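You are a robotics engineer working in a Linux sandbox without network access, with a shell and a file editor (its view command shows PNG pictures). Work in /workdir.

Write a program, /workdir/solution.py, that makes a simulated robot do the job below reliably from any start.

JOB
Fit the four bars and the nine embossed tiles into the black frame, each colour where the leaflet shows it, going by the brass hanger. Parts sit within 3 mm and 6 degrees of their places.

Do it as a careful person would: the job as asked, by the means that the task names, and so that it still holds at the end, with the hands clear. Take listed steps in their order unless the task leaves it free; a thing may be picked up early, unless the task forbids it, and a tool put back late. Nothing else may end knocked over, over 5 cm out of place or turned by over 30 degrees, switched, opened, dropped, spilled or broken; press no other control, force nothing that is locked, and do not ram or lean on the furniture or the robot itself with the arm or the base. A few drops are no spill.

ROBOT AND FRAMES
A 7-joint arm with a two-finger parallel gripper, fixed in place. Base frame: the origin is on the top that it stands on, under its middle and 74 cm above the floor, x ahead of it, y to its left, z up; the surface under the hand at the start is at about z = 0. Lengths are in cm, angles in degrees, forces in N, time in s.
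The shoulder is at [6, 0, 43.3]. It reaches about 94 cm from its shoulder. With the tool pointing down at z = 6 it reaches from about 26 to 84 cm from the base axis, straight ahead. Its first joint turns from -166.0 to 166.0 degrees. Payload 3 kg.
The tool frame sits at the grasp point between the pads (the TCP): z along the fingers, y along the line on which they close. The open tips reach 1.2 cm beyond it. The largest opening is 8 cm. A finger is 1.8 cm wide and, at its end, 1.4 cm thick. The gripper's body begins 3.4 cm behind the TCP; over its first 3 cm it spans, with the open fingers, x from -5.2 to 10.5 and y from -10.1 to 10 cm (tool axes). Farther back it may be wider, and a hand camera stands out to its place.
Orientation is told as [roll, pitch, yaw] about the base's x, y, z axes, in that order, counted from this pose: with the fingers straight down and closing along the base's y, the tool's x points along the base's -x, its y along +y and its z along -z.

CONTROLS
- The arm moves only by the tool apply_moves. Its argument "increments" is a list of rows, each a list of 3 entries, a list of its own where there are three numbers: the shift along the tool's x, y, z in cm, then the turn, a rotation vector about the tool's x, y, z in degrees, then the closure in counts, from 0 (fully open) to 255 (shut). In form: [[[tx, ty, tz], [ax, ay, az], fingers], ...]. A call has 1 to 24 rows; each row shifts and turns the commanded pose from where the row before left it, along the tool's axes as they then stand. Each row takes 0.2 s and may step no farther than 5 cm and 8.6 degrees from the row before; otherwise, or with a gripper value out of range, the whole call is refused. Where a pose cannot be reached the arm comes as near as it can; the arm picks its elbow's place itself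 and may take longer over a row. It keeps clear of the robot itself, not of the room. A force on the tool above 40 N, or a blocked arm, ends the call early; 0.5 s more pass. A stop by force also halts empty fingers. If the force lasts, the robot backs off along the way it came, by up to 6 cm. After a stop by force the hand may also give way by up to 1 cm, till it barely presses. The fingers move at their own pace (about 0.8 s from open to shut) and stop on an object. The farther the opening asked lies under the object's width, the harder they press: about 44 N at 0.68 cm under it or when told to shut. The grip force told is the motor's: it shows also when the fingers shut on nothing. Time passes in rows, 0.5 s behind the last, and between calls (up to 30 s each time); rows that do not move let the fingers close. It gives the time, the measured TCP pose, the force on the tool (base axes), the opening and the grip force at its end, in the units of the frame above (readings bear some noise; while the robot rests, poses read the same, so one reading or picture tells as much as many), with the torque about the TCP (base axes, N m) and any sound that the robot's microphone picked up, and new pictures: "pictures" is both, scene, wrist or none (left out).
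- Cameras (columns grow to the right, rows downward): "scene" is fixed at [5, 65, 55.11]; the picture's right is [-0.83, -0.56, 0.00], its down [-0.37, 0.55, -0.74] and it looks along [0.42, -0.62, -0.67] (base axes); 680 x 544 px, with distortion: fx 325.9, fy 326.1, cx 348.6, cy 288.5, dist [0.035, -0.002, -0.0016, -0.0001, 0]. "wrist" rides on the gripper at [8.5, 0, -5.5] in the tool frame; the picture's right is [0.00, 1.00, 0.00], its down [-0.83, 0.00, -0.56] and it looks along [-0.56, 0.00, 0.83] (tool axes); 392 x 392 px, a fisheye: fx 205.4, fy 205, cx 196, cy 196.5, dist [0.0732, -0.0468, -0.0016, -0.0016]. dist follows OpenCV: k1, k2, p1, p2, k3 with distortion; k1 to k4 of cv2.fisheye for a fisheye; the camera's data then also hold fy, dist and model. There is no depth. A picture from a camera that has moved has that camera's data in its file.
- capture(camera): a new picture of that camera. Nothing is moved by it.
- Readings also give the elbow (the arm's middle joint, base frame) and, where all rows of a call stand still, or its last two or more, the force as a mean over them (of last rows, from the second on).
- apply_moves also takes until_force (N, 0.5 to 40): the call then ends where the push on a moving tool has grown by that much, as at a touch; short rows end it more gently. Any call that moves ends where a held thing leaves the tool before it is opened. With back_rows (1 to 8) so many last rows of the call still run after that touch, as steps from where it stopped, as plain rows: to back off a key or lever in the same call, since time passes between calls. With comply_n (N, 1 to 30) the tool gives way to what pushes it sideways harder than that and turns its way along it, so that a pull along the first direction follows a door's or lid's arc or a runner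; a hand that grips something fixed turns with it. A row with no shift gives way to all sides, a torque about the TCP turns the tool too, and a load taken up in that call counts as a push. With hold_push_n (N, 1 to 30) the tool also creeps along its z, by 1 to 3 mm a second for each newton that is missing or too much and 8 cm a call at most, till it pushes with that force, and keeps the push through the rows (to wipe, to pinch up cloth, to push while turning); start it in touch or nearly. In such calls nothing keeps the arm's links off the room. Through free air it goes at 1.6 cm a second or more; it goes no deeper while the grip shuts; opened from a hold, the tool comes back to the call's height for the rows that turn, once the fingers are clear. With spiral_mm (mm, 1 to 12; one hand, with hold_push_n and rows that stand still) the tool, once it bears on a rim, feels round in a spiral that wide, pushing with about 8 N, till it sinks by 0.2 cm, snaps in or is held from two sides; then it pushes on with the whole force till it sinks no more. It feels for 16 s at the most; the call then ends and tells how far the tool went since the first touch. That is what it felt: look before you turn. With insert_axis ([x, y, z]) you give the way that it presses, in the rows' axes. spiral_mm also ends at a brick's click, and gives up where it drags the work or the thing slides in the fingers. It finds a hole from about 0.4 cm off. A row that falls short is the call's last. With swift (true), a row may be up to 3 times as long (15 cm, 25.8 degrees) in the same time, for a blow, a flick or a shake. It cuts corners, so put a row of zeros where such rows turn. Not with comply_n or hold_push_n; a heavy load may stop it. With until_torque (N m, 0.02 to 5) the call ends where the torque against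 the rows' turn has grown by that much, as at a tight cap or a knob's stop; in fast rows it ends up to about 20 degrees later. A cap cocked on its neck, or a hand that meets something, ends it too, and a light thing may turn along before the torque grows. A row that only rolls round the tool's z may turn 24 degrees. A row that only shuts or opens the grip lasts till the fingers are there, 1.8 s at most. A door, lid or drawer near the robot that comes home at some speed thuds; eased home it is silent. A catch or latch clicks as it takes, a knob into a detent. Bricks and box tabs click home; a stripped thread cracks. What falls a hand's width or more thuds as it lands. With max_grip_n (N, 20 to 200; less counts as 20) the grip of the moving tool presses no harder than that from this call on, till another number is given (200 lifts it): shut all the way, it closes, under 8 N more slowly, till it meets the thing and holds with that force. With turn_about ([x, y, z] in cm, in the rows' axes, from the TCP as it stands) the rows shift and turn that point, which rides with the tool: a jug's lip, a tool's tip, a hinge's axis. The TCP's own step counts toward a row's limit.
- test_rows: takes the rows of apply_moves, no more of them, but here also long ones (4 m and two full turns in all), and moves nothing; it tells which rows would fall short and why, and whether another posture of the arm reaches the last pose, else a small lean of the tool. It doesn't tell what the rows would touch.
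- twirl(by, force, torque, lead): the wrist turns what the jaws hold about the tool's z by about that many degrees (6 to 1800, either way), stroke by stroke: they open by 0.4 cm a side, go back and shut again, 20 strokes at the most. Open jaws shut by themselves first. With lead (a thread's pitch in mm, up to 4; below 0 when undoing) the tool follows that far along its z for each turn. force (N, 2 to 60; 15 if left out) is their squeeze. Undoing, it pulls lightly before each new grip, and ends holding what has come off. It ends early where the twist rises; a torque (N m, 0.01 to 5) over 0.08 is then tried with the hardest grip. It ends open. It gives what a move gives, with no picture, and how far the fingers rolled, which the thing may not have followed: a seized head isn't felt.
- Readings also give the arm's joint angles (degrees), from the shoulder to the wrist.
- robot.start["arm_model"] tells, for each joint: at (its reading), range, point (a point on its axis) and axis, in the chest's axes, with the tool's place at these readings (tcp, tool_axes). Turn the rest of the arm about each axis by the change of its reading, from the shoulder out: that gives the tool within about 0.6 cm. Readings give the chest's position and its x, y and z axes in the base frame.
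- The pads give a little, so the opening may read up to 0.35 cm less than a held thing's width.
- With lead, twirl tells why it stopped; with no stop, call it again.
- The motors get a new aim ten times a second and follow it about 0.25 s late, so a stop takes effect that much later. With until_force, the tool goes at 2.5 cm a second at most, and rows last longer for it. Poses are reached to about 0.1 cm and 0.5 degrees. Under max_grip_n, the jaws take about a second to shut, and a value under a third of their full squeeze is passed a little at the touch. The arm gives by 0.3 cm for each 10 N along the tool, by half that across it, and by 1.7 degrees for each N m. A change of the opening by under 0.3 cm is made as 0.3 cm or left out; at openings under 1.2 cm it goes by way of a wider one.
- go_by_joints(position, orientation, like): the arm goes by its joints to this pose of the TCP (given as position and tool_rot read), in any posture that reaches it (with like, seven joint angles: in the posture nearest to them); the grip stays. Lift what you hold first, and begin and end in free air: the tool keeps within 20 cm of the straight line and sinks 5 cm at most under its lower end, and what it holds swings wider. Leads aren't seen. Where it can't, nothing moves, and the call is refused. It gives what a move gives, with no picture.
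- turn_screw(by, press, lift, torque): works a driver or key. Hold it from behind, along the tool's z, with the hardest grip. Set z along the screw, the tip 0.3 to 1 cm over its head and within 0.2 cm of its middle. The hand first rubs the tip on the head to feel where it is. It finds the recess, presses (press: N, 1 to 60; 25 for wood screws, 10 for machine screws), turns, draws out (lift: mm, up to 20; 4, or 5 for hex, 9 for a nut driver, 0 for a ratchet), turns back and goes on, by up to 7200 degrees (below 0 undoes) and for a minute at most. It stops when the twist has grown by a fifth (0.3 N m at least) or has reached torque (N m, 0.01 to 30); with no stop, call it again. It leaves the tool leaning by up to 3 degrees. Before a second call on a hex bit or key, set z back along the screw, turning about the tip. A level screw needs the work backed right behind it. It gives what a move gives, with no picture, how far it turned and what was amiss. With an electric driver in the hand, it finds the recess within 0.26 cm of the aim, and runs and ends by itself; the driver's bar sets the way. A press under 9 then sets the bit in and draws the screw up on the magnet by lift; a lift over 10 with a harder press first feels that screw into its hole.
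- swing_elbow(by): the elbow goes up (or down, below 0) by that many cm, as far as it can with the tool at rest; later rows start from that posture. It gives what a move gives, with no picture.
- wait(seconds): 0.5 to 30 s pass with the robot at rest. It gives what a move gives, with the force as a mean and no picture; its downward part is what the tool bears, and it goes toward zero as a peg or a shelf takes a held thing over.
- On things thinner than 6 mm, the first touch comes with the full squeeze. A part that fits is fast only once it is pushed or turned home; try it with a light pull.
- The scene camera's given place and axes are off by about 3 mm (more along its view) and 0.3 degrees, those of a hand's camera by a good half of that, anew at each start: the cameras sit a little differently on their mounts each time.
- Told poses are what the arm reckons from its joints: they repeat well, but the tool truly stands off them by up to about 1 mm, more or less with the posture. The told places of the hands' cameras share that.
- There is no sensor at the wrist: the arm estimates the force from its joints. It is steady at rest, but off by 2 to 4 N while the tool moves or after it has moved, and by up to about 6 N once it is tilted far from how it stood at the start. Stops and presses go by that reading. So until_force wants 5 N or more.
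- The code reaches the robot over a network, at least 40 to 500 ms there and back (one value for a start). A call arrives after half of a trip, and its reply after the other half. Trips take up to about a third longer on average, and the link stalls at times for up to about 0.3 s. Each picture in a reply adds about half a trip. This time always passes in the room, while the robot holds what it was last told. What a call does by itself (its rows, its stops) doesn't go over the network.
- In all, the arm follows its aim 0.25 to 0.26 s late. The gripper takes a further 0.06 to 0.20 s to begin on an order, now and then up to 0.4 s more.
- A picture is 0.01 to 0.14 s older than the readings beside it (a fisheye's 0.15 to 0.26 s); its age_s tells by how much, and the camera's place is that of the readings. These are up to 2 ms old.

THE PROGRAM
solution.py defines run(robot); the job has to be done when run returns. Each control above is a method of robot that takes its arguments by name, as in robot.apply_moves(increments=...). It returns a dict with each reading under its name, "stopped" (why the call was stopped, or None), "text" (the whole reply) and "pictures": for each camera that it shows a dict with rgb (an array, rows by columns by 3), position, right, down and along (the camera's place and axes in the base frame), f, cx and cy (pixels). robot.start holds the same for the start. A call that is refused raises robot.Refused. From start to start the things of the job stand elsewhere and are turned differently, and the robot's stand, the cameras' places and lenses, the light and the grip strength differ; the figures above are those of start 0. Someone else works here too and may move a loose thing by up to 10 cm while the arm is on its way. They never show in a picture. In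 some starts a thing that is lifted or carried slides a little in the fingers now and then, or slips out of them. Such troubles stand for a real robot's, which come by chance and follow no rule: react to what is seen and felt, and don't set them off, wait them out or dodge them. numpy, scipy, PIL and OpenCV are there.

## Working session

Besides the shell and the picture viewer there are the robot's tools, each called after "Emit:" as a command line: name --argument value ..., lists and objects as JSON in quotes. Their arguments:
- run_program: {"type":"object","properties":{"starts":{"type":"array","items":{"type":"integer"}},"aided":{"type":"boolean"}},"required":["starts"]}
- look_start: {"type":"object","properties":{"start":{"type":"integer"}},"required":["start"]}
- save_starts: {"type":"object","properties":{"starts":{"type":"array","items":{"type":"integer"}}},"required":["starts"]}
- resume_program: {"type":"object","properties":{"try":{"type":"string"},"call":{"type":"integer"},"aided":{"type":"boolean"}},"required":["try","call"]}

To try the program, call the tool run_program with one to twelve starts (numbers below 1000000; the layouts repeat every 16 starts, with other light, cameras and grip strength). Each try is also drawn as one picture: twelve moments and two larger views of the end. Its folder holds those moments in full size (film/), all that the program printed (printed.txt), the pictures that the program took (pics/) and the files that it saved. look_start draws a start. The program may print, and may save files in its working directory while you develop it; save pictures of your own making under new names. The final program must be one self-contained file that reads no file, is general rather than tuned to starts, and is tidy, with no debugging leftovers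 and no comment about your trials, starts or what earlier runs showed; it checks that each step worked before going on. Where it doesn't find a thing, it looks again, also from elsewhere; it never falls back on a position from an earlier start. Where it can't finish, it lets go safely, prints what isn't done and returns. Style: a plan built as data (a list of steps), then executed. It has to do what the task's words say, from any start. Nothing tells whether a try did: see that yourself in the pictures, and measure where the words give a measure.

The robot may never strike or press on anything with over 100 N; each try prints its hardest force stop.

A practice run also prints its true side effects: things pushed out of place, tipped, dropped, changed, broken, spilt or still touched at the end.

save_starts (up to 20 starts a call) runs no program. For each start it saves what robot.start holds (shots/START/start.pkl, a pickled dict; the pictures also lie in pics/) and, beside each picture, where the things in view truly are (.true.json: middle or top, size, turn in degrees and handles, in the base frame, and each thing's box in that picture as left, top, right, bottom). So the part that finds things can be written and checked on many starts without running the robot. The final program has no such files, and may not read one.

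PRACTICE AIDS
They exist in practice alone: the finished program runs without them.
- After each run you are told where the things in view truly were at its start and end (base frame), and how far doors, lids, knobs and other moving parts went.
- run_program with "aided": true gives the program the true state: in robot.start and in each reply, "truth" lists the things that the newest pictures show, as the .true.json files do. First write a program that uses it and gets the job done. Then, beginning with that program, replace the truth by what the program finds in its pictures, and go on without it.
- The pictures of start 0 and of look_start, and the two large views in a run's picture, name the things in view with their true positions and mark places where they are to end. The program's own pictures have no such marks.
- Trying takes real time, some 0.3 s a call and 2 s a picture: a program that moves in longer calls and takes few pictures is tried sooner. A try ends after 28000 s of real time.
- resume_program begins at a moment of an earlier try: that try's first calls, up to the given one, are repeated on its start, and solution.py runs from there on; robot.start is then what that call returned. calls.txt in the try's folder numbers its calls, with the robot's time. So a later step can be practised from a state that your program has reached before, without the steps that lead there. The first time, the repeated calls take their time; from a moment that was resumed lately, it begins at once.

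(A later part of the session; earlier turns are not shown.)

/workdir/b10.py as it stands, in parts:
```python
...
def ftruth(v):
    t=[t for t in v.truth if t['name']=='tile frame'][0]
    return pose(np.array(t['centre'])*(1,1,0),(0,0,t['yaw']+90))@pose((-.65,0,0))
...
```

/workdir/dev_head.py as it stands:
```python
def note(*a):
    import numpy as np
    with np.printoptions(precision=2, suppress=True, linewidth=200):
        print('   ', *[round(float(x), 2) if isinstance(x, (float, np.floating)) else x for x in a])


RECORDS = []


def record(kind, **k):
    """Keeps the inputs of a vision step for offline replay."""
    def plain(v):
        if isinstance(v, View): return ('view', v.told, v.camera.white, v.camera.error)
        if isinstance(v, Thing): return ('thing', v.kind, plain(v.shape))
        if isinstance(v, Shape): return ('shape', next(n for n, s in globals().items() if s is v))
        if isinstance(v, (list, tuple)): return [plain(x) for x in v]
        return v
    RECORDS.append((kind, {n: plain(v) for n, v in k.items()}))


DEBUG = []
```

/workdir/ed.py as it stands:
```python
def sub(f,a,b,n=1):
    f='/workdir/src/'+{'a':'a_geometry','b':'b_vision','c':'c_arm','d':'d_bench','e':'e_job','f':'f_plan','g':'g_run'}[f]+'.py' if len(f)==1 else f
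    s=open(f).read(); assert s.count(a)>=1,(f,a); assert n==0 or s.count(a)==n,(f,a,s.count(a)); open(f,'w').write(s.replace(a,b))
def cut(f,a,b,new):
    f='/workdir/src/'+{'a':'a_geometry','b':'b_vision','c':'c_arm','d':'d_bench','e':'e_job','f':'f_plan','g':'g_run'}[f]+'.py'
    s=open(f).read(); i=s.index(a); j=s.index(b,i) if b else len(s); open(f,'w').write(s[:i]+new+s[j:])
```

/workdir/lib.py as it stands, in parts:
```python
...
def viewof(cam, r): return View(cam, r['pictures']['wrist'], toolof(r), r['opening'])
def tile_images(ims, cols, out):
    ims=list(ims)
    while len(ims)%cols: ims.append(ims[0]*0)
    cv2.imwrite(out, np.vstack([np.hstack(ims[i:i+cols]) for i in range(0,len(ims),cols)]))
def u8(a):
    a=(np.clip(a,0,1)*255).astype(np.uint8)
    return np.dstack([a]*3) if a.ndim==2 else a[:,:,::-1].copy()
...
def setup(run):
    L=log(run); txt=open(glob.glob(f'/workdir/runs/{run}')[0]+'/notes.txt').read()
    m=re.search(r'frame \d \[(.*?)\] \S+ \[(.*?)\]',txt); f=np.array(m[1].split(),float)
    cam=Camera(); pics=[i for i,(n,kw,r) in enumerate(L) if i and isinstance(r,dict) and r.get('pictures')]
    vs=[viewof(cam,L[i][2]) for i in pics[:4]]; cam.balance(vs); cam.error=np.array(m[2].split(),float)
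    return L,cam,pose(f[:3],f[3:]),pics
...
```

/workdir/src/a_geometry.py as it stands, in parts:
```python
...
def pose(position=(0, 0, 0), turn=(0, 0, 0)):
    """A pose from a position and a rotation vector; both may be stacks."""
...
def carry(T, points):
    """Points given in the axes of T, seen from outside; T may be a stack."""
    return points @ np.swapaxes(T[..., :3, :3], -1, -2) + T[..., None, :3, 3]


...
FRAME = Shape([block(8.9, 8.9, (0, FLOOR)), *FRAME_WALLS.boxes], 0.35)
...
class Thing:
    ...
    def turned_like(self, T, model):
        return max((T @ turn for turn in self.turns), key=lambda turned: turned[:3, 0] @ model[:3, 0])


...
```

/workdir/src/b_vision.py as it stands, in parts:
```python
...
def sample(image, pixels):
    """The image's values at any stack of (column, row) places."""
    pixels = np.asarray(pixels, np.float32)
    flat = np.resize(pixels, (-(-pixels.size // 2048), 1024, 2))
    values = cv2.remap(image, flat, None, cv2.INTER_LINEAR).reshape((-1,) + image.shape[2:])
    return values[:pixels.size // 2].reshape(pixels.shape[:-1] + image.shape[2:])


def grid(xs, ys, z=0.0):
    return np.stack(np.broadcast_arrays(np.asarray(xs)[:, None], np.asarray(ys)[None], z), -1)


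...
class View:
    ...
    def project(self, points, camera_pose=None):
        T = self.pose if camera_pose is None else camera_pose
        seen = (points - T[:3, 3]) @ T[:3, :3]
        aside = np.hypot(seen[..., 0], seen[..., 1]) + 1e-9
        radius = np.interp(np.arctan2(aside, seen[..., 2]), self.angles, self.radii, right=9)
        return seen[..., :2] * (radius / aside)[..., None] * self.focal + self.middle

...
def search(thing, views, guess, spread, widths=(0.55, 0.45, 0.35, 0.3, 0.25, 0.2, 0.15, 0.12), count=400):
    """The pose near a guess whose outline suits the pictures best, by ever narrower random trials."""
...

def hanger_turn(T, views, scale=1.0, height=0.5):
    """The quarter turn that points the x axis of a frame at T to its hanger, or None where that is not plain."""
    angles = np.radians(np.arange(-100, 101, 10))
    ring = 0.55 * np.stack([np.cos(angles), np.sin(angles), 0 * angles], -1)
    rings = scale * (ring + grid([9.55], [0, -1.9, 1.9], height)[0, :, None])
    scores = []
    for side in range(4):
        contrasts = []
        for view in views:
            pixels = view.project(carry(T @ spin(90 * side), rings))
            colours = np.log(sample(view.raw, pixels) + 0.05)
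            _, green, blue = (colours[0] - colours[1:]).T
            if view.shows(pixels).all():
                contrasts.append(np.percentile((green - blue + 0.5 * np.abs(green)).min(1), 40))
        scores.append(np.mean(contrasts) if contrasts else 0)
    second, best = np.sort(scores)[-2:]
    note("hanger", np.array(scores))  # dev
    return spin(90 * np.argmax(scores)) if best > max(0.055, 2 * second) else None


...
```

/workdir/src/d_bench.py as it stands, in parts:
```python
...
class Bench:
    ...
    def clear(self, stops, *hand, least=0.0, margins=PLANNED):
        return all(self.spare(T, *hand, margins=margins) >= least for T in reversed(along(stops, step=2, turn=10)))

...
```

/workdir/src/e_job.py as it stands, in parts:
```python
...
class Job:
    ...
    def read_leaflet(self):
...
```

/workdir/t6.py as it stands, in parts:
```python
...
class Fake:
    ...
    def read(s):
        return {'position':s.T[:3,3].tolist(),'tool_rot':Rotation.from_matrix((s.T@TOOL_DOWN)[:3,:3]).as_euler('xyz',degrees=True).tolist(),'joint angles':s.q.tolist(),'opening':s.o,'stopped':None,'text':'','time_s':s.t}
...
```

```bash
cd /workdir && cat src/e_job.py
```

```text
# ---------------------------------------------------------------- skills

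class Job:
    def __init__(self, robot):
        self.camera, self.bench = Camera(), Bench()
        self.arm = Arm(robot, self.bench.room)
        self.held = self.grip = self.origin = None
        self.layout = None
        self.overview, self.surveys = [], 0
        self.shunned = []       # grasps that were tried in vain

    # ------------------------------------------------------------ getting about

    @property
    def hand(self):
        return (self.held.width, self.held, self.grip) if self.held else (max(self.arm.opening, self.arm.asked),)

    def go(self, *stops, **options):
        if not self.arm.move(*stops, **options):
            raise Failed(self.arm.reading["stopped"] or "the arm fell short")

    def look(self, *stops):
        self.go(*stops, rest=3, picture=True)
        return View(self.camera, self.arm.reading["pictures"]["wrist"], self.arm.tool, self.arm.opening)

    def route(self, goal, hand=None, before=(), after=(), slack=0.0, arm=None):
        """Stops that lead to the goal, clear of everything and within reach along with those before and after; or None."""
        arm = arm or self.arm
        routes = self.bench.routes([arm.aim, *before][-1], goal, *(hand or self.hand))
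        return next((stops for stops in itertools.islice(routes, 5) if arm.reaches([*before, *stops, *after], slack)), None)

    def sure_route(self, goal):
        stops = self.route(goal) or self.route(goal, slack=0.7)
        if stops is None:
            self.unfold()
            stops = self.route(goal, slack=0.7)
        if stops is None:
            raise Failed("no clear way for the hand")
        return stops

    def swing(self, goals, swivel=0):
        """Takes the hand up to one of the goals in free air and the arm into a plain posture; tells whether it did."""
        arm = self.arm

        def passable(T):
            return self.bench.spare(T, *self.hand, margins=SWINGING) >= least

        for rise in (0, 2, 2, 2):
            stops = [raised(arm.aim, rise)]
            if rise and not (arm.aim[2, 3] < 16 and self.bench.clear([arm.aim, *stops], *self.hand, margins=LEAST)
                             and arm.move(*stops, step=1)):
                break
            least = min(self.bench.spare(arm.aim, *self.hand, margins=SWINGING) - 0.1, 0)
            if any(arm.swing(T, swivel, passable) for T in goals):
                note("unfolded", rise, swivel, offsets(arm.aim @ TOOL_DOWN).round(), np.round(arm.posture))  # dev
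                return True
        note("not unfolded", np.round(arm.posture))  # dev
        return False

    def unfold(self, near=None):
        """Swings the hand upright over the middle of the table, about as far to the side as it is, or as a pose is."""
        near = self.arm.aim if near is None else near
        y = np.clip(near[1, 3], self.bench.ends[0] + 28, self.bench.ends[1] - 28)
        return self.swing([tool_pose((x, y, z), yaw) for x, z in ((38, 19), (37, 24), (33, 17))
                           for yaw in (np.clip(yaw_and_lean(near)[0], -45, 180), 60, 0)])

    def take_stance(self, T, swivel):
        return self.swing([T], swivel) or any(self.unfold(near) and self.swing([T], swivel) for near in (None, T))

    def back_off(self):
        """Lets go and draws the hand up."""
        if self.arm.asked == 0 and self.arm.opening > 0.5:
            self.arm.grip(min(self.arm.opening + 0.8, FULL_OPENING))
        self.held = self.grip = None
        self.arm.move(backed(self.arm.aim, max(8 - self.arm.aim[2, 3], 0)), step=2)

    # ------------------------------------------------------------ looking

    def take_stock(self):
        """Looks over the whole table and finds the leaflet, the frame and the loose parts."""
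        self.survey()
        leaflet = self.bench.leaflet
        if leaflet.pose is None:
            self.camera.balance(self.overview)
            self.bench.ends = table_ends(self.overview)
            note("ends", self.bench.ends)  # dev
        found = find_leaflet(leaflet, self.overview)
        leaflet.pose = leaflet.pose if found is None else found
        if leaflet.pose is None:
            raise Failed("the leaflet is not in sight")
        self.find_frame()
        self.find_parts()

    def survey(self):
        """Pictures of the whole table from above; each survey takes them from other places than the last."""
        shift, yaw = ((0, 0), (-6, 20), (6, -20))[self.surveys % 3]
        self.surveys += 1
        right, left = self.bench.ends
        places = [tool_pose((x, np.clip(y + shift, right + 17, left - 17), 25), yaw, 12)
                  for x, y in ((35, -8), (35, 12), (32, 34), (28, 54))]
        if self.arm.aim[1, 3] > 23:
            places.reverse()
        self.arm.asked = FULL_OPENING
        if self.bench.leaflet.pose is None:
            self.go(raised(self.arm.aim, max(29 - self.arm.aim[2, 3], 1)))
            self.overview = [self.look(place) for place in places]
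        else:
            self.overview = [self.look(*self.sure_route(place)) for place in places]

    def find_frame(self):
        """Finds the frame in the survey; where it is new there, studies it for its hanger and the camera's error."""
        bench, frame = self.bench, self.bench.frame
        guesses = [guess for _, guess in sweep(frame, self.overview, bench.open_ground)[:3]]
        if frame.pose is not None:
            guesses = [frame.pose] + [frame.turned_like(guess, frame.pose) for guess in guesses]
        fits = [fit_edges(FRAME_WALLS, guess, self.overview, guess, FRAME_SPREAD, (), (5, 3, 2), bench.fitted)
                for guess in guesses]
        T, support = max(fits, key=lambda fit: fit[1], default=(None, 0))
        note("frame in survey", np.array([fit[1] for fit in fits]))  # dev
        if support < 0.6:
            raise Failed("the frame is not in sight")
        if bench.hanger_seen and apart(T, frame.pose) < 0.6 and abs(wrap(heading(T) - heading(frame.pose))) < 3:
            return
        bench.hanger_seen = False
        bench.put_frame(T)
        views = []
        for yaw in azimuth(T) + np.array([-70, 5, 80, 155]):
            stops = self.route(tool_pose((*T[:2, 3], 11), yaw) @ pose((-2.5, 0, 0)))
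            if stops:
                views.append(self.look(*stops))
        if len(views) < 2:
            raise Failed("the frame can't be seen from all round")
        T, support = fit_edges(FRAME_WALLS, T, views, moved_to(levelled(T), z=0), FRAME_SPREAD, (),
                               (8, 5, 3, 2, 1.5), bench.fitted, (0.2,) * 3 + (0.25,) * 3)
        turn = hanger_turn(T, views)
        note("frame", len(views), offsets(T), support, self.camera.error)  # dev
        if support < 0.72 or turn is None:
            raise Failed("the frame's hanger is not in sight")
        bench.hanger_seen = True
        bench.put_frame(T @ turn)

    def find_parts(self):
        """Finds the loose parts in the survey, those of plain colours first."""
        bench = self.bench
        loose = sorted((part for part in bench.parts if part.slot is None), key=lambda part: part.kind not in HUES)
        for part in loose:
            part.pose = None
        rough = {}
        record('survey', views=self.overview, frame=bench.frame.pose, leaflet=bench.leaflet.pose, slots=[p.slot for p in bench.parts])  # dev
        for part in loose:
            if part.kind not in rough:
                rough[part.kind] = sweep(part, self.overview, bench.open_ground)
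            guesses = ((contrast, guess) for contrast, guess in rough[part.kind] if bench.vacant(part, guess))
            sightings = []
            for contrast, guess in itertools.islice(guesses, 4):
                seen = sight_lying(part, self.overview, guess, np.array(LOOSE_SPREAD[part.shape]), bench.solids())
                if bench.vacant(part, seen.pose) and contrast * seen.grade > (0.1 if part.shape is TILE else 0.06):
                    sightings.append(Sighting(seen.pose, contrast * seen.grade))
            part.pose = best_of(sightings).pose
            note(part.name, part.pose is not None and offsets(part.pose), np.array([f.grade for f in sightings]))  # dev

    def read_leaflet(self):
        T = self.bench.leaflet.pose
        for ahead, aside, pitch in ((-6, -15, -10), (-8, -12, 0), (-4, -18, -15)):
            stops = self.route(levelled(T) @ tool_pose((ahead, aside, 17.5), 0, pitch))
            self.layout = stops and read_leaflet(T, self.look(*stops))
            if self.layout:
                return
        raise Failed("the leaflet can't be read")

    def see_frame(self, view):
        """Brings the frame's pose up to date from a close picture."""
        frame, fitted = self.bench.frame, self.bench.fitted
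        flat = moved_to(levelled(frame.pose), z=0)
        loose = [(part.shape, part.pose) for part in self.bench.parts if part.slot is None and part.pose is not None]
        record('frame', view=view, flat=flat, solids=self.bench.solids(frame))  # dev
        T, support = max((fit_edges(FRAME_WALLS, flat, [view], flat, FRAME_SPREAD, loose, reaches, fitted)
                          for reaches in ((3, 2, 1.5), (7, 5, 3, 2, 1.5))), key=lambda fit: fit[1])
        note("  frame", offsets(inverse(frame.pose) @ T), support)  # dev
        if support < 0.66:
            raise Failed("the frame is not where it was")
        self.bench.put_frame(T)

    def see_grip(self, view):
        """Measures how the part lies in the fingers."""
        part, solids = self.held, self.bench.solids(self.held)
        guess, spread = view.tool @ self.grip, np.array(HELD_SPREAD)
        record('grip', view=view, part=part, guess=guess, solids=solids)  # dev
        sightings = [sight(part, [view], guess, guess, spread * (0.3, 1, 0.3, 1, 0.3, 1), solids)]
        for wider, favour in ((1, 0.82), ((2.5, 1, 2, 1, 3, 1), 0.6)):      # it may have slid, a little or a lot
            slid = sight_near(part, [view], guess, spread * wider, solids)
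            sightings.append(Sighting(slid.pose, favour * slid.grade))
        seen = best_of(sightings)
        note("  grip", offsets(inverse(guess) @ seen.pose), np.array([s.grade for s in sightings]))  # dev
        if seen.grade < 0.12:
            raise Failed(f"the {part.name} is not seen in the fingers")
        part.pose, self.grip = seen.pose, inverse(view.tool) @ seen.pose

    def looks_seated(self, part, view):
        place = self.bench.frame.pose @ part.slot
        record('seat', view=view, part=part, place=place, solids=self.bench.solids(part))  # dev
        T, support = fit_edges(part.shape, place, [view], place, SEATED_SPREAD, self.bench.solids(part), (4, 3, 2, 1.5))
        off = inverse(place) @ T
        note("  seat", part.name, offsets(off), support)  # dev
        return support > 0.6 and np.abs(off[:3, 3]).max() < 0.27 and np.ptp(carry(off, part.shape.corners[1::2])[:, 2]) < 0.3

    # ------------------------------------------------------------ handling

    def approach(self, arm, part, way, known):
        """The stops up to a part, if the arm can follow them and the whole transfer after them; else None."""
        lift, release = lifted(part, way.grasp, way.grip), raised(way.goal, way.drop) @ inverse(way.grip)
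        key = np.r_[arm.posture, way.grasp.ravel()].tobytes()
        if key not in known:
            known[key] = self.route(backed(way.grasp, LOOK_BACK), (max(self.arm.opening, way.opening),),
                                    after=[way.grasp, lift], arm=arm)
        return known[key] and self.route(hovering(part, way.goal, way.grip), (part.width, part, way.grip), [
            *known[key], way.grasp, lift], [release, backed(release, LOOK_AFTER)], arm=arm) and known[key]

    def choose(self, part, goals):
        """The best way to bring a part to one of the goals, and the stops up to the part; or None twice.

        Where the joints are the hindrance, the arm swings into a better posture for it."""
        arm, known, stances, swings = self.arm, {}, {}, 0
        tolls = {None: 2 * arm.twisted, **SWING_TOLLS}
        streams = itertools.tee(itertools.islice(transfers(self.bench, part, goals, arm.aim, self.shunned), 240), len(tolls))
        options = [zip(ways, itertools.repeat(swivel)) for ways, swivel in zip(streams, tolls)]
        for way, swivel in heapq.merge(*options, key=lambda option: option[0].cost + tolls[option[1]]):
            if swivel is not None:
                key = way.grasp.tobytes(), swivel
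                if key not in stances:
                    ready = ready_pose(self.bench, way.grasp)
                    stances[key] = ready is not None and arm.imagined(ready, swivel)
                if swings > 3 or not stances[key] or not self.approach(stances[key], part, way, known):
                    continue
                swings += 1
                self.take_stance(stances[key].aim, swivel)
                stances[key] = None
            if stops := self.approach(arm, part, way, known):
                return way, stops
        return None, None

    def pick(self, part, goals):
        """Takes a part in a way that suits one of the goals and gives that goal; None if there is no such way."""
        arm, bench = self.arm, self.bench
        for _ in range(4):
            way, approach = self.choose(part, goals())
            if way is None:
                return None
            note(part.name, offsets(way.hold @ TOOL_DOWN), way.opening, way.drop, arm.reading["time_s"])  # dev
            self.shunned.append(way.grasp)
            arm.asked = way.opening
            view = self.look(*approach)
            self.shunned.pop()
            spread = np.multiply(LOOSE_SPREAD[part.shape], (0.6, 0.6, 0.6, 0.8, 0.8, 0.6))
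            record('close', view=view, part=part, guess=way.source, solids=bench.solids(part))  # dev
            seen = sight_lying(part, [view], way.source, spread, bench.solids(part))
            note("  seen", offsets(inverse(way.source) @ seen.pose), tilt(seen.pose), seen.grade, np.round(arm.reading["joint angles"]))  # dev
            if seen.grade < 0.2 or apart(seen.pose, way.source) > 1.2:
                raise Failed(f"the {part.name} is not where it was")
            part.pose = self.origin = seen.pose
            grasp = seen.pose @ way.hold
            lift = lifted(part, grasp, way.grip)
            if bench.clear([arm.aim, backed(grasp, 3.5), grasp], way.opening, margins=LEAST) and arm.reaches([grasp, lift], 1.0):
                break
        else:
            return None
        self.shunned.append(grasp)
        self.go(backed(grasp, 3.5))
        self.go(grasp, step=0.5, until_force=8)
        arm.grip(0)
        if not arm.holds(part):
            raise Failed(f"the fingers missed the {part.name}")
        self.shunned.pop()
        self.held, self.grip, part.pose = part, way.grip, None
        self.go(lift, step=1.5)
        return way.goal

    def shift(self, part):
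        """Moves a loose part to free ground, where it is easier to take and in no one's way; tells whether it did."""
        note("staging", part.name)  # dev
        spot = self.pick(part, lambda: self.bench.free_spots(part, part.pose, self.overview)[:9:4])
        if spot is not None:
            self.set_down([spot])
        return spot is not None

    def insert(self, slot):
        """Eases the held part into its place in the frame and lets go."""
        arm, part, bench = self.arm, self.held, self.bench
        aside = pose((2.2 if part.shape is DARK_BAR else 0, 0, 0))      # so that its end shows against the floor
        for attempt in range(4):
            view = self.look(*self.sure_route(hovering(part, bench.frame.pose @ slot @ aside, self.grip)))
            self.see_grip(view)
            self.see_frame(view)
            goal = bench.frame.pose @ slot
            drop = lowest_drop(bench, part, goal, self.grip, np.arange(0.1, 1.05, 0.1), LEAST)
            if drop is None:
                raise Failed(f"the {part.name} lies askew in the fingers")
            went_in = self.ease_in(goal, drop, attempt)
            if not arm.holds(part):
                raise Failed(f"the {part.name} has left the fingers")
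            if went_in:
                arm.grip(release_opening(part))
                self.held = self.grip = None
                part.slot, part.pose = slot, goal
                return
            self.go(raised(arm.aim, 1.5), step=0.7)
        raise Failed(f"the {part.name} does not go in")

    def ease_in(self, goal, drop, attempt):
        """One try to get the held part down to where it is let go; each try leads with another corner."""
        arm, part = self.arm, self.held
        push = np.array([1, 1]) * (-1 if part.shape is TILE else 1)      # bars and tiles nudge the frame opposite ways
        corners = sorted(itertools.product((1, -1), repeat=2), key=lambda corner: -push @ goal[:2, :2] @ corner)
        for corner in corners[attempt:] + corners[:attempt]:
            stops = [T @ inverse(self.grip) for T in entry(part, goal, corner)]
            stops = [moved_to(stops[0], z=arm.aim[2, 3] + 0.2), *stops]
            if self.bench.clear([arm.aim, *stops], part.width, part, least=-0.05, margins=LEAST) and arm.reaches(stops, 1.2):
                break
        else:
            corner = None  # dev
            stops = [raised(goal, RIM - FLOOR + height) @ inverse(self.grip) for height in (1, 0.3)]
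        self.go(*stops[:2], step=1)
        if not all(arm.move(stop, step=0.15, turn=3, until_force=12) for stop in stops[2:]):
            note("  entry stopped", corner, np.array(arm.reading["wrist_force"]))  # dev
            return False
        bottom = moved_to(stops[-1], z=(raised(goal, drop) @ inverse(self.grip))[2, 3])
        for sways in ((), (0, -0.12, 0.12, -0.2, 0.2, 0)):
            arm.move(*[raised(arm.aim, -0.12) @ pose((sway, 0, 0)) for sway in sways], step=0.05)
            arm.move(bottom, step=0.15, until_force=5)
            left = arm.tool[2, 3] - bottom[2, 3]
            note("  in", corner, drop, left, np.array(arm.reading["wrist_force"]))  # dev
            if left < (0.15 if part.shape is TILE else 0.3):
                return True
            if not arm.holds(part):
                break
        return False

    def set_down(self, spots):
        """Puts the held part down on the first of the spots that the hand can get to."""
        arm, part = self.arm, self.held
        now, floor = arm.aim @ self.grip, -0.3
        for goal in [part.turned_like(spot, now) @ turn for turn in part.turns for spot in spots]:
            drop = lowest_drop(self.bench, part, goal, self.grip, (0.05, 0.3, 0.5), LEAST)
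            stops = drop and self.route(hovering(part, goal, self.grip), after=[goal @ inverse(self.grip)], slack=0.5)
            if stops:
                self.go(*stops)
                floor = carry(goal, part.shape.corners)[:, 2].min() + drop - 0.3
                break
        note("set down", offsets(arm.aim @ self.grip))  # dev
        arm.move(raised(arm.aim, floor - carry(arm.aim @ self.grip, part.shape.corners)[:, 2].min()), step=0.3, until_force=5)
        part.pose = arm.tool @ self.grip
        self.back_off()

    def let_go(self):
        """Puts down what the fingers still hold, on free ground or where it came from, and draws the hand up."""
        part = self.held
        if part:
            self.arm.move(rest=3)
            if self.arm.holds(part):
                self.arm.move(lifted(part, self.arm.aim, self.grip), step=1.5)
            if self.arm.holds(part):
                self.set_down([*self.bench.free_spots(part, self.arm.aim, self.overview)[:12:3], self.origin])
        self.back_off()

    def feels_seated(self, part):
        """Presses a part down with the shut fingers and tells whether its top is then as high as it should be."""
        arm = self.arm
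        for shift in (0,) if part.shape is TILE else (-PITCH, PITCH):
            top = self.bench.frame.pose @ part.slot @ pose((shift, 0, part.shape.high[2]))
            tips = (top @ spin(yaw) @ pose(turn=(0, pitch, 0)) @ TOOL_DOWN for pitch in (0, 15, -15) for yaw in range(0, 360, 90))
            arm.asked = 0
            for tip in tips:
                touch = backed(tip, 0.8)
                stops = self.bench.spare(touch, 0, part) > 0 and self.route(backed(tip, 4.5), after=[touch], slack=0.7)
                if stops:
                    break
            else:
                raise Failed(f"the {part.name} can't be reached")
            self.go(*stops, rest=3)
            arm.move(backed(tip, 0.6), step=0.2, until_force=10)
            proud = (arm.tool @ pose((0, 0, 1.2)))[2, 3] - top[2, 3]
            note("  press", part.name, proud)  # dev
            self.back_off()
            if abs(proud) > 0.3:
                return False
        return True

    def confirm(self, part, views):
        """Makes sure, by sight or else by touch, that a fitted part sits home; if not, it counts as loose again."""
        if not any(self.looks_seated(part, view) for view in views) and not self.feels_seated(part):
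            part.slot = None
            raise Failed(f"the {part.name} does not sit in its place")

    # ------------------------------------------------------------ the steps

    def fit(self, kind, slot):
        """Fits a part of this kind at this pose in the frame's axes."""
        bench = self.bench
        if any(part.slot is not None and np.allclose(np.abs(inverse(slot) @ part.slot)[:3, 3], 0, atol=0.5) for part in bench.parts):
            return
        parts = [part for part in bench.parts if part.kind == kind and part.slot is None and part.pose is not None]
        if not parts:
            raise Failed("the part is not in sight")
        part = min(parts, key=lambda part: apart(part.pose, bench.frame.pose))
        movable = [part, *bench.neighbours(part)[:2]]
        while (goal := self.pick(part, lambda: [bench.frame.pose @ slot])) is None:
            shifted = next((other for other in movable if self.shift(other)), None)
            if shifted is None:
                self.shunned.clear()
                raise Failed(f"there is no way to take the {part.name}")
            movable = [] if shifted is part else [other for other in movable if other is not shifted]
        self.insert(inverse(bench.frame.pose) @ goal)
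        self.shunned.clear()
        view = self.look(backed(self.arm.aim, LOOK_AFTER))
        self.see_frame(view)
        self.confirm(part, [view])

    def inspect(self):
        """Checks from two sides that every tile still sits in its place."""
        T, views = self.bench.frame.pose, []
        self.arm.asked = FULL_OPENING
        for yaw in azimuth(T) + np.array([0, 90]):
            views.append(self.look(*self.sure_route(tool_pose((*T[:2, 3], 12), yaw) @ pose((-2.5, 0, 0)))))
            self.see_frame(views[-1])
        for part in self.bench.parts:
            if part.shape is TILE and part.slot is not None:
                self.confirm(part, views)

    def recover(self):
        self.let_go()
        self.take_stock()

    def retire(self):
        """Leaves the hand empty and well clear of everything."""
        self.let_go()
        if self.arm.aim[2, 3] < 18 and not self.unfold():
            raise Failed("no clear way for the hand")
```

```bash
cd /workdir && cat src/f_plan.py src/g_run.py; cat b12.py; cat lib.py; cat both.sh; cat nn.sh
```

```text
# ---------------------------------------------------------------- the plan

@dataclass
class Step:
    name: str
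    skill: Callable         # a method of Job; it raises Failed unless it has seen or felt that it worked
    details: tuple = ()
    vital: bool = True      # the later steps can't be done without it


OPENING = [Step("look over the table", Job.take_stock), Step("read the leaflet", Job.read_leaflet)]
CLOSING = [Step("clear the hand", Job.retire)]


def building_plan(colours, pale_towards_hanger):
    """The leaflet's order: dark bars, pale bars, then the tiles row by row from the hanger's side.

    The places are in the frame's axes, whose x points to the hanger."""
    yaw = 0 if pale_towards_hanger else 90
    plan = [Step(f"fit the {which} {kind} bar", Job.fit, (kind, spin(turn) @ pose((0, side * PITCH / 2, FLOOR + 0.6))))
            for kind, turn in (("dark", yaw - 90), ("pale", yaw)) for which, side in (("first", 1), ("second", -1))]
    for row, column in itertools.product((1, 0, -1), (1, -1, 0)):
        colour, slot = colours[row, column], pose((PITCH * row, PITCH * column, FLOOR + 1.1))
        plan.append(Step(f"fit the {colour} tile", Job.fit, (colour, slot), vital=False))
    return plan


def attempt(job, step, tries=6):
    """Does a step; after a mishap the hand is freed and the table looked over before the next try."""
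    for number in range(tries):
        try:
            if number:
                job.recover()
            step.skill(job, *step.details)
            return True
        except Failed as trouble:
            print(f"Trouble at '{step.name}': {trouble}")
    return False


def execute(job, plan):
    """Does the steps in their order and gives those that are left undone."""
    undone = []
    for number, step in enumerate(plan):
        if not attempt(job, step):
            if step.vital:
                return undone + plan[number:]
            undone.append(step)
    return undone


def run(robot):
    job = Job(robot)
    undone = execute(job, OPENING)
    if not undone:
        plan = building_plan(*job.layout) + [Step("check the panel", Job.inspect, vital=False)]
        for _ in range(2):
            undone = execute(job, plan)
            if all(part.slot is not None for part in job.bench.parts):
                break
    undone += execute(job, CLOSING)
    missing = [part.name for part in job.bench.parts if part.slot is None]
    if missing or undone:
        print("Not done:", ", ".join([step.name for step in undone]) or "-", "| not in the frame:", ", ".join(missing) or "-")
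    else:
        print("All four bars and nine tiles sit in the frame.")
from b10 import *
import types
ims=[]
for run in sys.argv[1:]:
    L,cam,F,pics=setup(run); k=int(re.search(r'frame (\d) \[',open(f'runs/{run}/notes.txt').read())[1]); st=[viewof(cam,L[i][2]) for i in pics[4:4+k]]
    Tt=ftruth(types.SimpleNamespace(truth=L[pics[4]][2]['truth'])); T=Thing('black',FRAME).turned_like(F,Tt)
    for v in st+[st[0]]*(4-k):
        out=[]; lib.note=lambda *a:out.append(a); hanger_turn(T,[v]); print(run,out[0][1])
        im=cv2.resize(u8(v.raw),None,fx=6,fy=6,interpolation=cv2.INTER_CUBIC)
        a=np.radians(np.arange(-100,101,20)); 
        for p in v.project(carry(T,.55*np.c_[np.cos(a),np.sin(a),0*a]+(9.55,0,.5))): cv2.circle(im,tuple(((p+.5)*6).astype(int).tolist()),1,(0,255,0),-1)
        c=np.clip((v.project(carry(T,np.array([[9.55,0,.5]])))[0]*6).astype(int),150,392*6-150); ims.append(im[c[1]-150:c[1]+150,c[0]-150:c[0]+150])
tile_images(ims,4,'m.png')
import pickle, glob, sys, time
import numpy as np
exec(open('/workdir/dev_head.py').read()); exec(''.join(open(f).read() for f in sorted(glob.glob('/workdir/src/*.py'))))
np.set_printoptions(precision=2, suppress=True, linewidth=200)
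def log(r): return pickle.load(open(glob.glob(f'/workdir/runs/{r}')[0]+'/log.pkl','rb'))
def toolof(r):
    T = pose(r["position"]); T[:3, :3] = Rotation.from_euler("xyz", r["tool_rot"], degrees=True).as_matrix(); return T @ TOOL_DOWN
def viewof(cam, r): return View(cam, r['pictures']['wrist'], toolof(r), r['opening'])
def tile_images(ims, cols, out):
    ims=list(ims)
    while len(ims)%cols: ims.append(ims[0]*0)
    cv2.imwrite(out, np.vstack([np.hstack(ims[i:i+cols]) for i in range(0,len(ims),cols)]))
def u8(a):
    a=(np.clip(a,0,1)*255).astype(np.uint8)
    return np.dstack([a]*3) if a.ndim==2 else a[:,:,::-1].copy()
def draw(view, solids, scale=2, crop=None):
    im=cv2.resize(u8(view.raw),None,fx=scale,fy=scale,interpolation=cv2.INTER_CUBIC)
    for k,(sh,T) in enumerate(solids):
        n,f,a,st=edge_marks(sh,T,view,[s for j,s in enumerate(solids) if j!=k],1.5)
        for p in view.project(carry(T,n)):
            x,y=((p+.5)*scale).astype(int)
            im[max(y-1,0):y+1,max(x-1,0):x+1]=(0,255,0)
    if crop is not None:
        x0,y0,w,h=[int(c*scale) for c in crop]; im=im[y0:y0+h,x0:x0+w]
    return im[::-1,::-1]
def truths(L, calls):
    T=[]
    for i in calls:
        for t in L[i][2].get('truth',[]):
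            if t not in T: T.append(t)
    return T
import json
COL=dict(zip(itertools.product((1,0,-1),repeat=2),'red blue yellow green silver pink purple orange teal'.split()))
def true_bench(s):
    TR=[]
    for f in glob.glob(f'/workdir/shots/{s}/pics/*scene*.true.json'):
        j=json.load(open(f)); TR+= j if isinstance(j,list) else j.get('things',j.get('truth'))
    b=Bench()
    for t in TR:
        n=t['name']; c=np.array(t['centre'])
        if n=='tile frame': T=pose(c*(1,1,0),(0,0,t['yaw']+90)); b.frame.pose=T@pose((-.65,0,0))
        elif 'leaflet' in n: b.leaflet.pose=pose(c*(1,1,0),(0,0,t['yaw']+90))@pose((-9.65,0,.55),(0,29.4,0))
        elif 'board' not in n:
            p=next((p for p in b.parts if p.pose is None and n.startswith(p.kind)),None)
            if p: p.pose=pose(c,(0,0,t['yaw']))
    return b
import re
def setup(run):
    L=log(run); txt=open(glob.glob(f'/workdir/runs/{run}')[0]+'/notes.txt').read()
    m=re.search(r'frame \d \[(.*?)\] \S+ \[(.*?)\]',txt); f=np.array(m[1].split(),float)
    cam=Camera(); pics=[i for i,(n,kw,r) in enumerate(L) if i and isinstance(r,dict) and r.get('pictures')]
    vs=[viewof(cam,L[i][2]) for i in pics[:4]]; cam.balance(vs); cam.error=np.array(m[2].split(),float)
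    return L,cam,pose(f[:3],f[3:]),pics
def tpose(t): return pose(t['centre'],(0,0,t['yaw']))
def cases(run,kind):
    L=log(run); pics=[(i,np.array(r['pictures']['wrist']['position']),np.array(r['pictures']['wrist']['along'])) for i,(n,kw,r) in enumerate(L) if i and isinstance(r,dict) and r.get('pictures')]
    at=[0]
    def back(v):
        if isinstance(v,tuple) and v[0]=='view':
            m=[i for i,p,a in pics if abs(p-v[1][:3,3]).max()<1e-6]; i=min(m,key=lambda i:abs(i-at[0])); at[0]=i
            cam=Camera(); cam.white,cam.error=v[2:]; w=viewof(cam,L[i][2]); w.call=i; w.truth=L[i][2].get('truth',[]); return w
        if isinstance(v,tuple) and v[0]=='thing': return Thing(v[1],back(v[2]))
        if isinstance(v,tuple) and v[0]=='shape': return globals()[v[1]]
        if isinstance(v,list): return [back(x) for x in v]
        return v
    import types
    for k,d in pickle.load(open(f'/workdir/runs/{run}/records.pkl','rb')):
        if k==kind: yield types.SimpleNamespace(run=run,**{n:back(v) for n,v in d.items()})
def truth_of(views,part,T):
    c=[t for v in views for t in v.truth if t['name'].startswith(part.kind)]
    return min(c,key=lambda t:np.linalg.norm(t['centre']-T[:3,3]),default=None)
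def miss(T,t,part):
    return np.r_[T[:3,3]-t['centre'],wrap(heading(T)-t['yaw'],90 if part.shape is TILE else 180),tilt(T)-t['tilt']]
#!/bin/bash
export OMP_NUM_THREADS=1; cd /workdir; s=$1; shift
python3 $s 0 "$@" > o1.txt 2>&1 & python3 $s 1 "$@" > o2.txt 2>&1; wait; cat o1.txt o2.txt
#!/bin/bash
awk -v a=$2 -v b=$3 '$1>=a && $1<=b' /workdir/runs/$1/notes.txt | grep -v -E '^ +[0-9]+     (red|orange|yellow|green|teal|blue|purple|pink|silver) tile \[.*\] \[' | grep -v -E 'leaflet \[|frame in survey' | sed 's/apply_moves stopped in row \([0-9]*\): the force on the tool changed.*/touch \1/; s/  */ /g' | cut -c1-${4:-130}
```

```bash
cd /workdir && ls runs | tr '\n' ' '; cat b10.py | head -20; cat > b13.py <<'EOF'
from b10 import *
import types
ims=[]
def hviews(run):
    L,cam,F,pics=setup(run); k=int(re.search(r'frame (\d) \[',open(f'runs/{run}/notes.txt').read())[1]); st=[viewof(cam,L[i][2]) for i in pics[4:4+k]]
    Tt=ftruth(types.SimpleNamespace(truth=L[pics[4]][2]['truth'])); T=Thing('black',FRAME).turned_like(F,Tt)
    return T,st
if __name__=='__main__':
  z=float(sys.argv[1])
  for run in sys.argv[2:]:
    T,st=hviews(run)
    for v in st+[st[0]]*(4-len(st)):
        g=grid(np.arange(8,11.5,.0125),np.arange(-1.75,1.75,.0125),z)
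        im=u8(sample(v.raw,v.project(carry(T,g.reshape(-1,3))).reshape(g.shape[:2]+(2,))))
        for x in (9,10,11): cv2.line(im,(0,int((x-8)*80)),(10,int((x-8)*80)),(0,255,0),1)
        cv2.circle(im,(140,int(1.6*80)),2,(0,255,0),-1)
        ims.append(im)
  tile_images(ims,4,'m.png')
EOF
export OMP_NUM_THREADS=1; python3 b13.py 0.2 015_start27 015_start25 015_start30 015_start22
```

```text
002_start1 003_start0 004_start14 005_start0 006_start0 006_start1 006_start13 006_start2 006_start3 006_start4 006_start5 006_start9 007_start0 008_start0 009_start0 010_start0 011_start0 012_start0 012_start13 012_start2 013_start13 013_start14 013_start2 013_start5 014_start1 014_start3 014_start4 014_start6 014_start7 014_start8 015_start22 015_start25 015_start26 015_start27 015_start28 015_start29 015_start30 015_start31 from b1 import *
def ftruth(v):
    t=[t for t in v.truth if t['name']=='tile frame'][0]
    return pose(np.array(t['centre'])*(1,1,0),(0,0,t['yaw']+90))@pose((-.65,0,0))
def show(v,T,solids):
    im=cv2.resize(u8(v.raw**.7),None,fx=2.6,fy=2.6,interpolation=cv2.INTER_CUBIC)
    n,f,a,st=edge_marks(FRAME,T,v,solids,1.5); px=v.project(carry(T,FRAME.points[n])); ok=(np.abs(((px-f)*a).sum(1))<.8)&(st>.25)
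    for p,o in zip(px,ok):
        x,y=((p+.5)*2.6).astype(int); im[max(y-1,0):y+2,max(x-1,0):x+2]=(0,255,0) if o else (0,0,255)
    return im[130:900,130:890][::-1,::-1]
if __name__=='__main__':
  ims=[]
  for a in sys.argv[1:]:
    r,cs=a.split(':'); cs=list(map(int,cs.split(',')))
    for c in cases(r,'frame'):
        if c.view.call in cs:
            v=c.view; Tt=ftruth(v)
            for g in (c.flat,Tt):
                so=[(sh,g@inverse(c.flat)@S if apart(S,c.flat)<9 and S[2,3]<2 else S) for sh,S in c.solids]
                T,s=fit_edges(FRAME,g,[v],g,FRAME_SPREAD,so,(7,5,3,2,1.5) if g is c.flat else (2,1.5)); print(r,v.call,'guess',offsets(g)-offsets(Tt),'fit',offsets(T)-offsets(Tt),s); ims.append(show(v,T,so))
```

View /workdir/m.png

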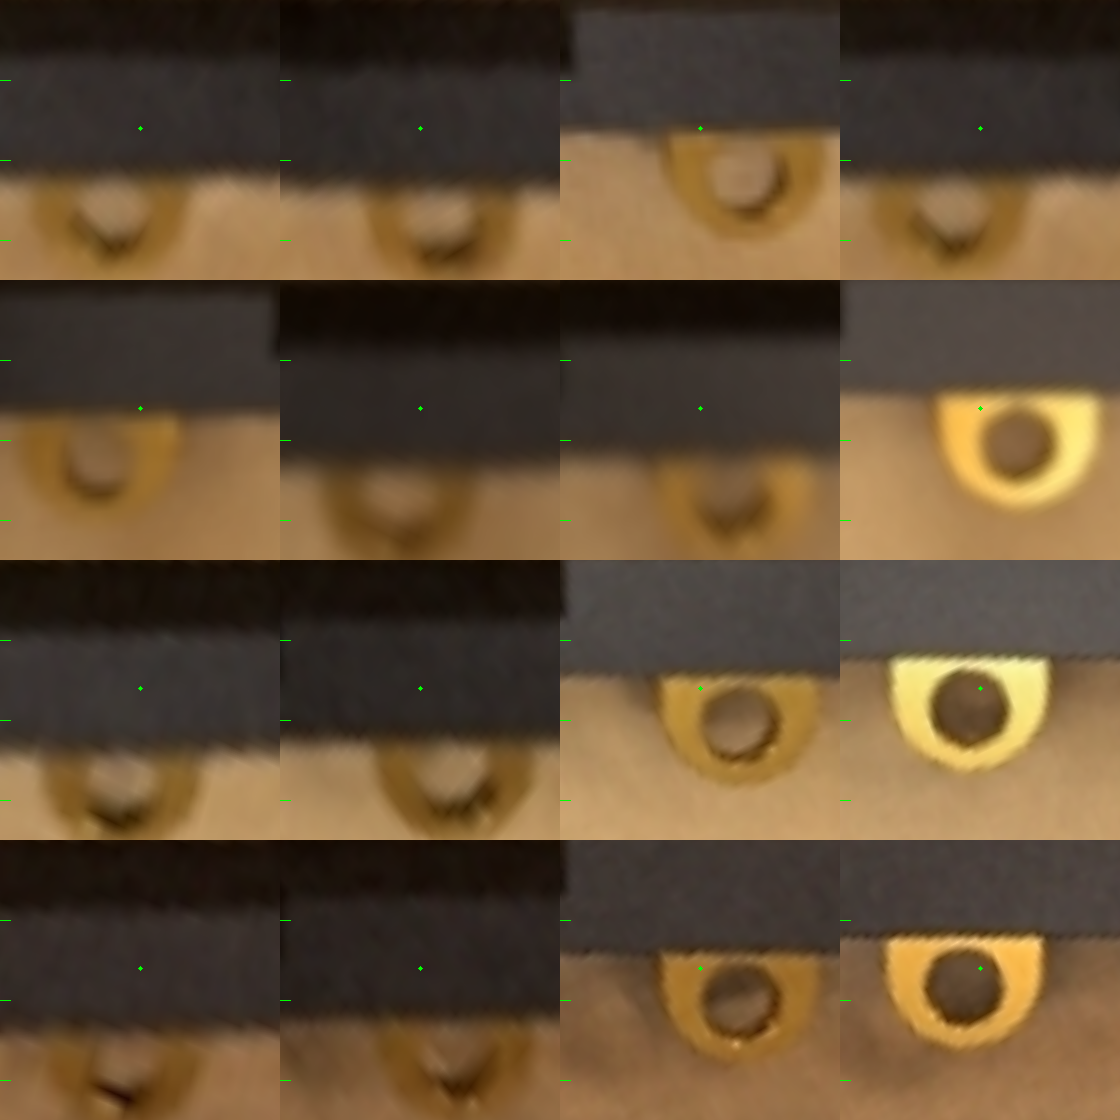

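```bash
cd /workdir && export OMP_NUM_THREADS=1; python3 b13.py 1.45 015_start27 015_start25 015_start30 015_start22
```

```text
(no output)
```

View /workdir/m.png

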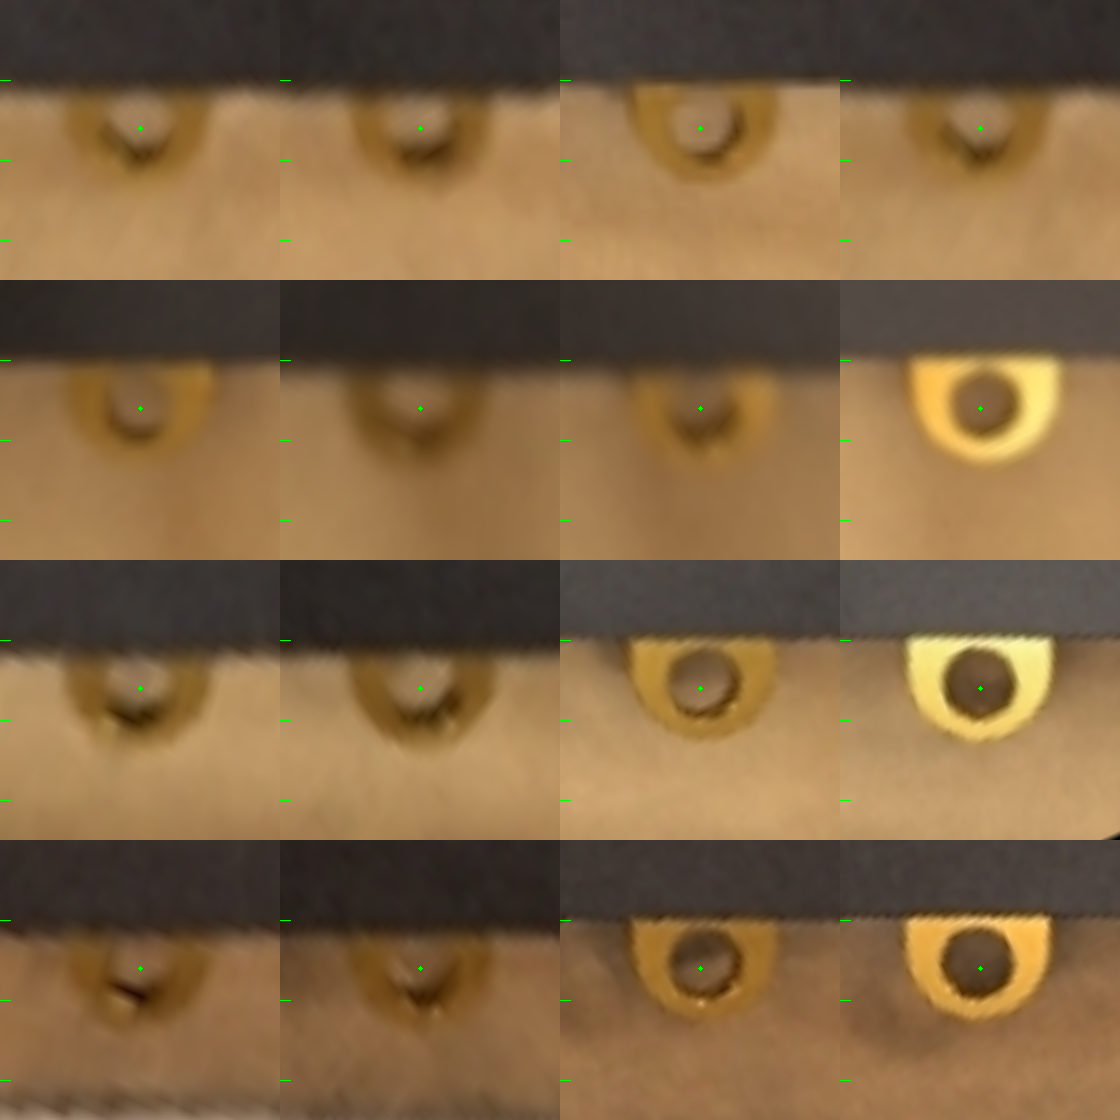

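```bash
cd /workdir && export OMP_NUM_THREADS=1; cp -r src src_v15; python3 - <<'EOF'
from ed import *
sub('b','scale=1.0, height=0.5','scale=1.0, height=1.45')
sub('b','ring = 0.55 * np.stack','ring = 0.66 * np.stack')
sub('b','grid([9.55], [0, -1.9, 1.9], height)','grid([9.45], [0, -1.9, 1.9], height)')
EOF
cat > b14.py <<'EOF'
from b13 import *
import lib,os
for run in sorted(os.listdir('runs')):
    if run[:3] in ('013','014','015'):
        T,st=hviews(run); out=[]; lib.note=lambda *a:out.append(a); 
        hanger_turn(T,st); s=out[-1][1]
        one=[]
        for v in st: hanger_turn(T,[v]); one.append(out[-1][1][0])
        L,cam,F,pics=setup(run); txt=open(f'runs/{run}/notes.txt').read()
        f=np.array(re.search(r'leaflet \[(.*?)\]',txt)[1].split(),float)
        v=viewof(cam,L[pics[4+len(st)]][2]); out.clear(); r=read_leaflet(pose(f[:3],f[3:]),v)
        print(run,s,np.array(one),'| leaflet',out[0][1], r is not None and ''.join(c[0] for c in r[0].values()))
EOF
python3 b14.py
```

```text
013_start13 [ 0.43  0.03  0.02 -0.01] [0.41 0.51 0.35] | leaflet [ 0.28  0.   -0.    0.03] rbygsppot
013_start14 [ 0.49  0.03  0.01 -0.01] [0.54 0.54 0.4  0.5 ] | leaflet [0.39 0.01 0.   0.  ] rbygsppot
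013_start2 [ 0.47  0.03 -0.    0.02] [0.5  0.53 0.43 0.43] | leaflet [0.17 0.   0.   0.  ] rbygsppot
013_start5 [ 0.44  0.01 -0.01  0.03] [0.47 0.48 0.4  0.41] | leaflet [ 0.2   0.   -0.01 -0.  ] rbygsppot
014_start1 [0.39 0.02 0.01 0.04] [0.4  0.41 0.32 0.43] | leaflet [ 0.27  0.   -0.    0.01] rbygsppot
014_start3 [ 0.51  0.02 -0.02  0.  ] [0.59 0.6  0.37 0.49] | leaflet [0.36 0.   0.   0.01] rbygsppot
014_start4 [0.41 0.01 0.02 0.01] [0.43 0.4  0.38 0.44] | leaflet [0.09 0.01 0.   0.01] rbygsppot
014_start6 [0.46 0.   0.03 0.03] [0.46 0.46 0.38 0.54] | leaflet [ 0.24  0.   -0.    0.01] rbygsppot
014_start7 [0.48 0.01 0.02 0.02] [0.54 0.63 0.33 0.4 ] | leaflet [0.31 0.   0.   0.  ] rbygsppot
014_start8 [ 0.43 -0.   -0.   -0.01] [0.46 0.53 0.38 0.35] | leaflet [ 0.26 -0.    0.    0.02] rbygsppot
015_start22 [0.45 0.   0.   0.01] [0.43 0.43 0.4  0.55] | leaflet [ 0.31  0.   -0.01 -0.01] rbygsppot
015_start25 [ 0.41  0.01  0.01 -0.  ] [0.38 0.5  0.37 0.38] | leaflet [ 0.25 -0.   -0.    0.  ] rbygsppot
015_start26 [ 0.39 -0.01  0.01  0.03] [0.4  0.4  0.38 0.39] | leaflet [0.26 0.   0.   0.  ] rbygsppot
015_start27 [ 0.45  0.    0.01 -0.01] [0.43 0.46 0.45] | leaflet [ 0.23 -0.   -0.01  0.  ] rbygsppot
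015_start28 [0.44 0.02 0.   0.03] [0.53 0.55 0.35 0.33] | leaflet [ 0.23  0.   -0.    0.  ] rbygsppot
015_start29 [ 0.46  0.04  0.02 -0.01] [0.39 0.55 0.43] | leaflet [0.3  0.01 0.   0.02] rbygsppot
015_start30 [ 0.47  0.03  0.02 -0.01] [0.52 0.57 0.36 0.43] | leaflet [0 0 0 0] False
015_start31 [ 0.38  0.02 -0.    0.04] [0.42 0.46 0.34 0.29] | leaflet [ 0.31  0.01 -0.    0.01] rbygsppot
```

```bash
cd /workdir && export OMP_NUM_THREADS=1; grep -E 'hanger|cells|leaflet|frame [0-9]|Trouble' runs/015_start30/notes.txt | head -12; cat runs/015_start30/printed.txt | head; cat > b15.py <<'EOF'
from b13 import *
import lib,os
ims=[]
for run in sys.argv[1:]:
        T,st=hviews(run); 
        L,cam,F,pics=setup(run); txt=open(f'runs/{run}/notes.txt').read()
        f=np.array(re.search(r'leaflet \[(.*?)\]',txt)[1].split(),float)
        v=viewof(cam,L[pics[4+len(st)]][2]); got=[]
        old=lib.hanger_turn
        def spy(D,views,*a):
            got.append(D); return old(D,views,*a)
        lib.hanger_turn=spy; read_leaflet(pose(f[:3],f[3:]),v); lib.hanger_turn=old
        g=grid(np.arange(-12,12,.06),np.arange(-12,12,.06),0)
        im=u8(sample(v.raw,v.project(carry(got[0],.506*g.reshape(-1,3))).reshape(g.shape[:2]+(2,))))
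        a=np.radians(np.arange(-100,101,25))
        for x,y in .66*np.c_[np.cos(a),np.sin(a)]+(9.45,0): cv2.circle(im,(int((y+12)/.06),int((x+12)/.06)),1,(0,255,0),-1)
        ims.append(im[::-1,::-1])
tile_images(ims,3,'m.png')
EOF
python3 b15.py 014_start4 013_start2 015_start30 013_start14 013_start5 015_start27
```

```text
   5     leaflet [41.32 24.72  0.73 -0.36 29.82  0.88] 0.96
  13     hanger [ 0.15  0.02  0.02 -0.  ]
  13     frame 4 [26.89 26.5   0.   -0.11 -0.03  6.43] 0.98 [ 0.2  -0.08  0.09  0.04  0.04 -0.02]
  13 Trouble at 'read the leaflet': the leaflet can't be read
  23     leaflet [41.3  24.91  0.6  -0.33 29.83  1.  ] 0.97
  25     hanger [0.4  0.01 0.   0.01]
  25     cells [1.   1.   0.99 1.   1.   1.   1.   0.98 1.  ] 0.46 0.06
 263 Trouble at 'fit the silver tile': the silver tile lies askew in the fingers
 281     leaflet [41.22 24.89  0.64 -0.12 30.31  1.12] 0.92
 281 Trouble at 'fit the silver tile': there is no way to take the silver tile
 290     leaflet [41.27 24.91  0.59 -0.28 29.92  0.99] 0.96
 290 Trouble at 'fit the silver tile': there is no way to take the silver tile
es askew in the fingers
 444       press pink tile -0.0
 445     staging silver tile
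 445 Trouble at 'fit the silver tile': there is no way to take the silver tile
 456     staging silver tile
 456 Trouble at 'fit the silver tile': there is no way to take the silver tile
 465     staging silver tile
 465 Trouble at 'fit the silver tile': there is no way to take the silver tile
 474     staging silver tile
 474 Trouble at 'fit the silver tile': there is no way to take the silver tile
```

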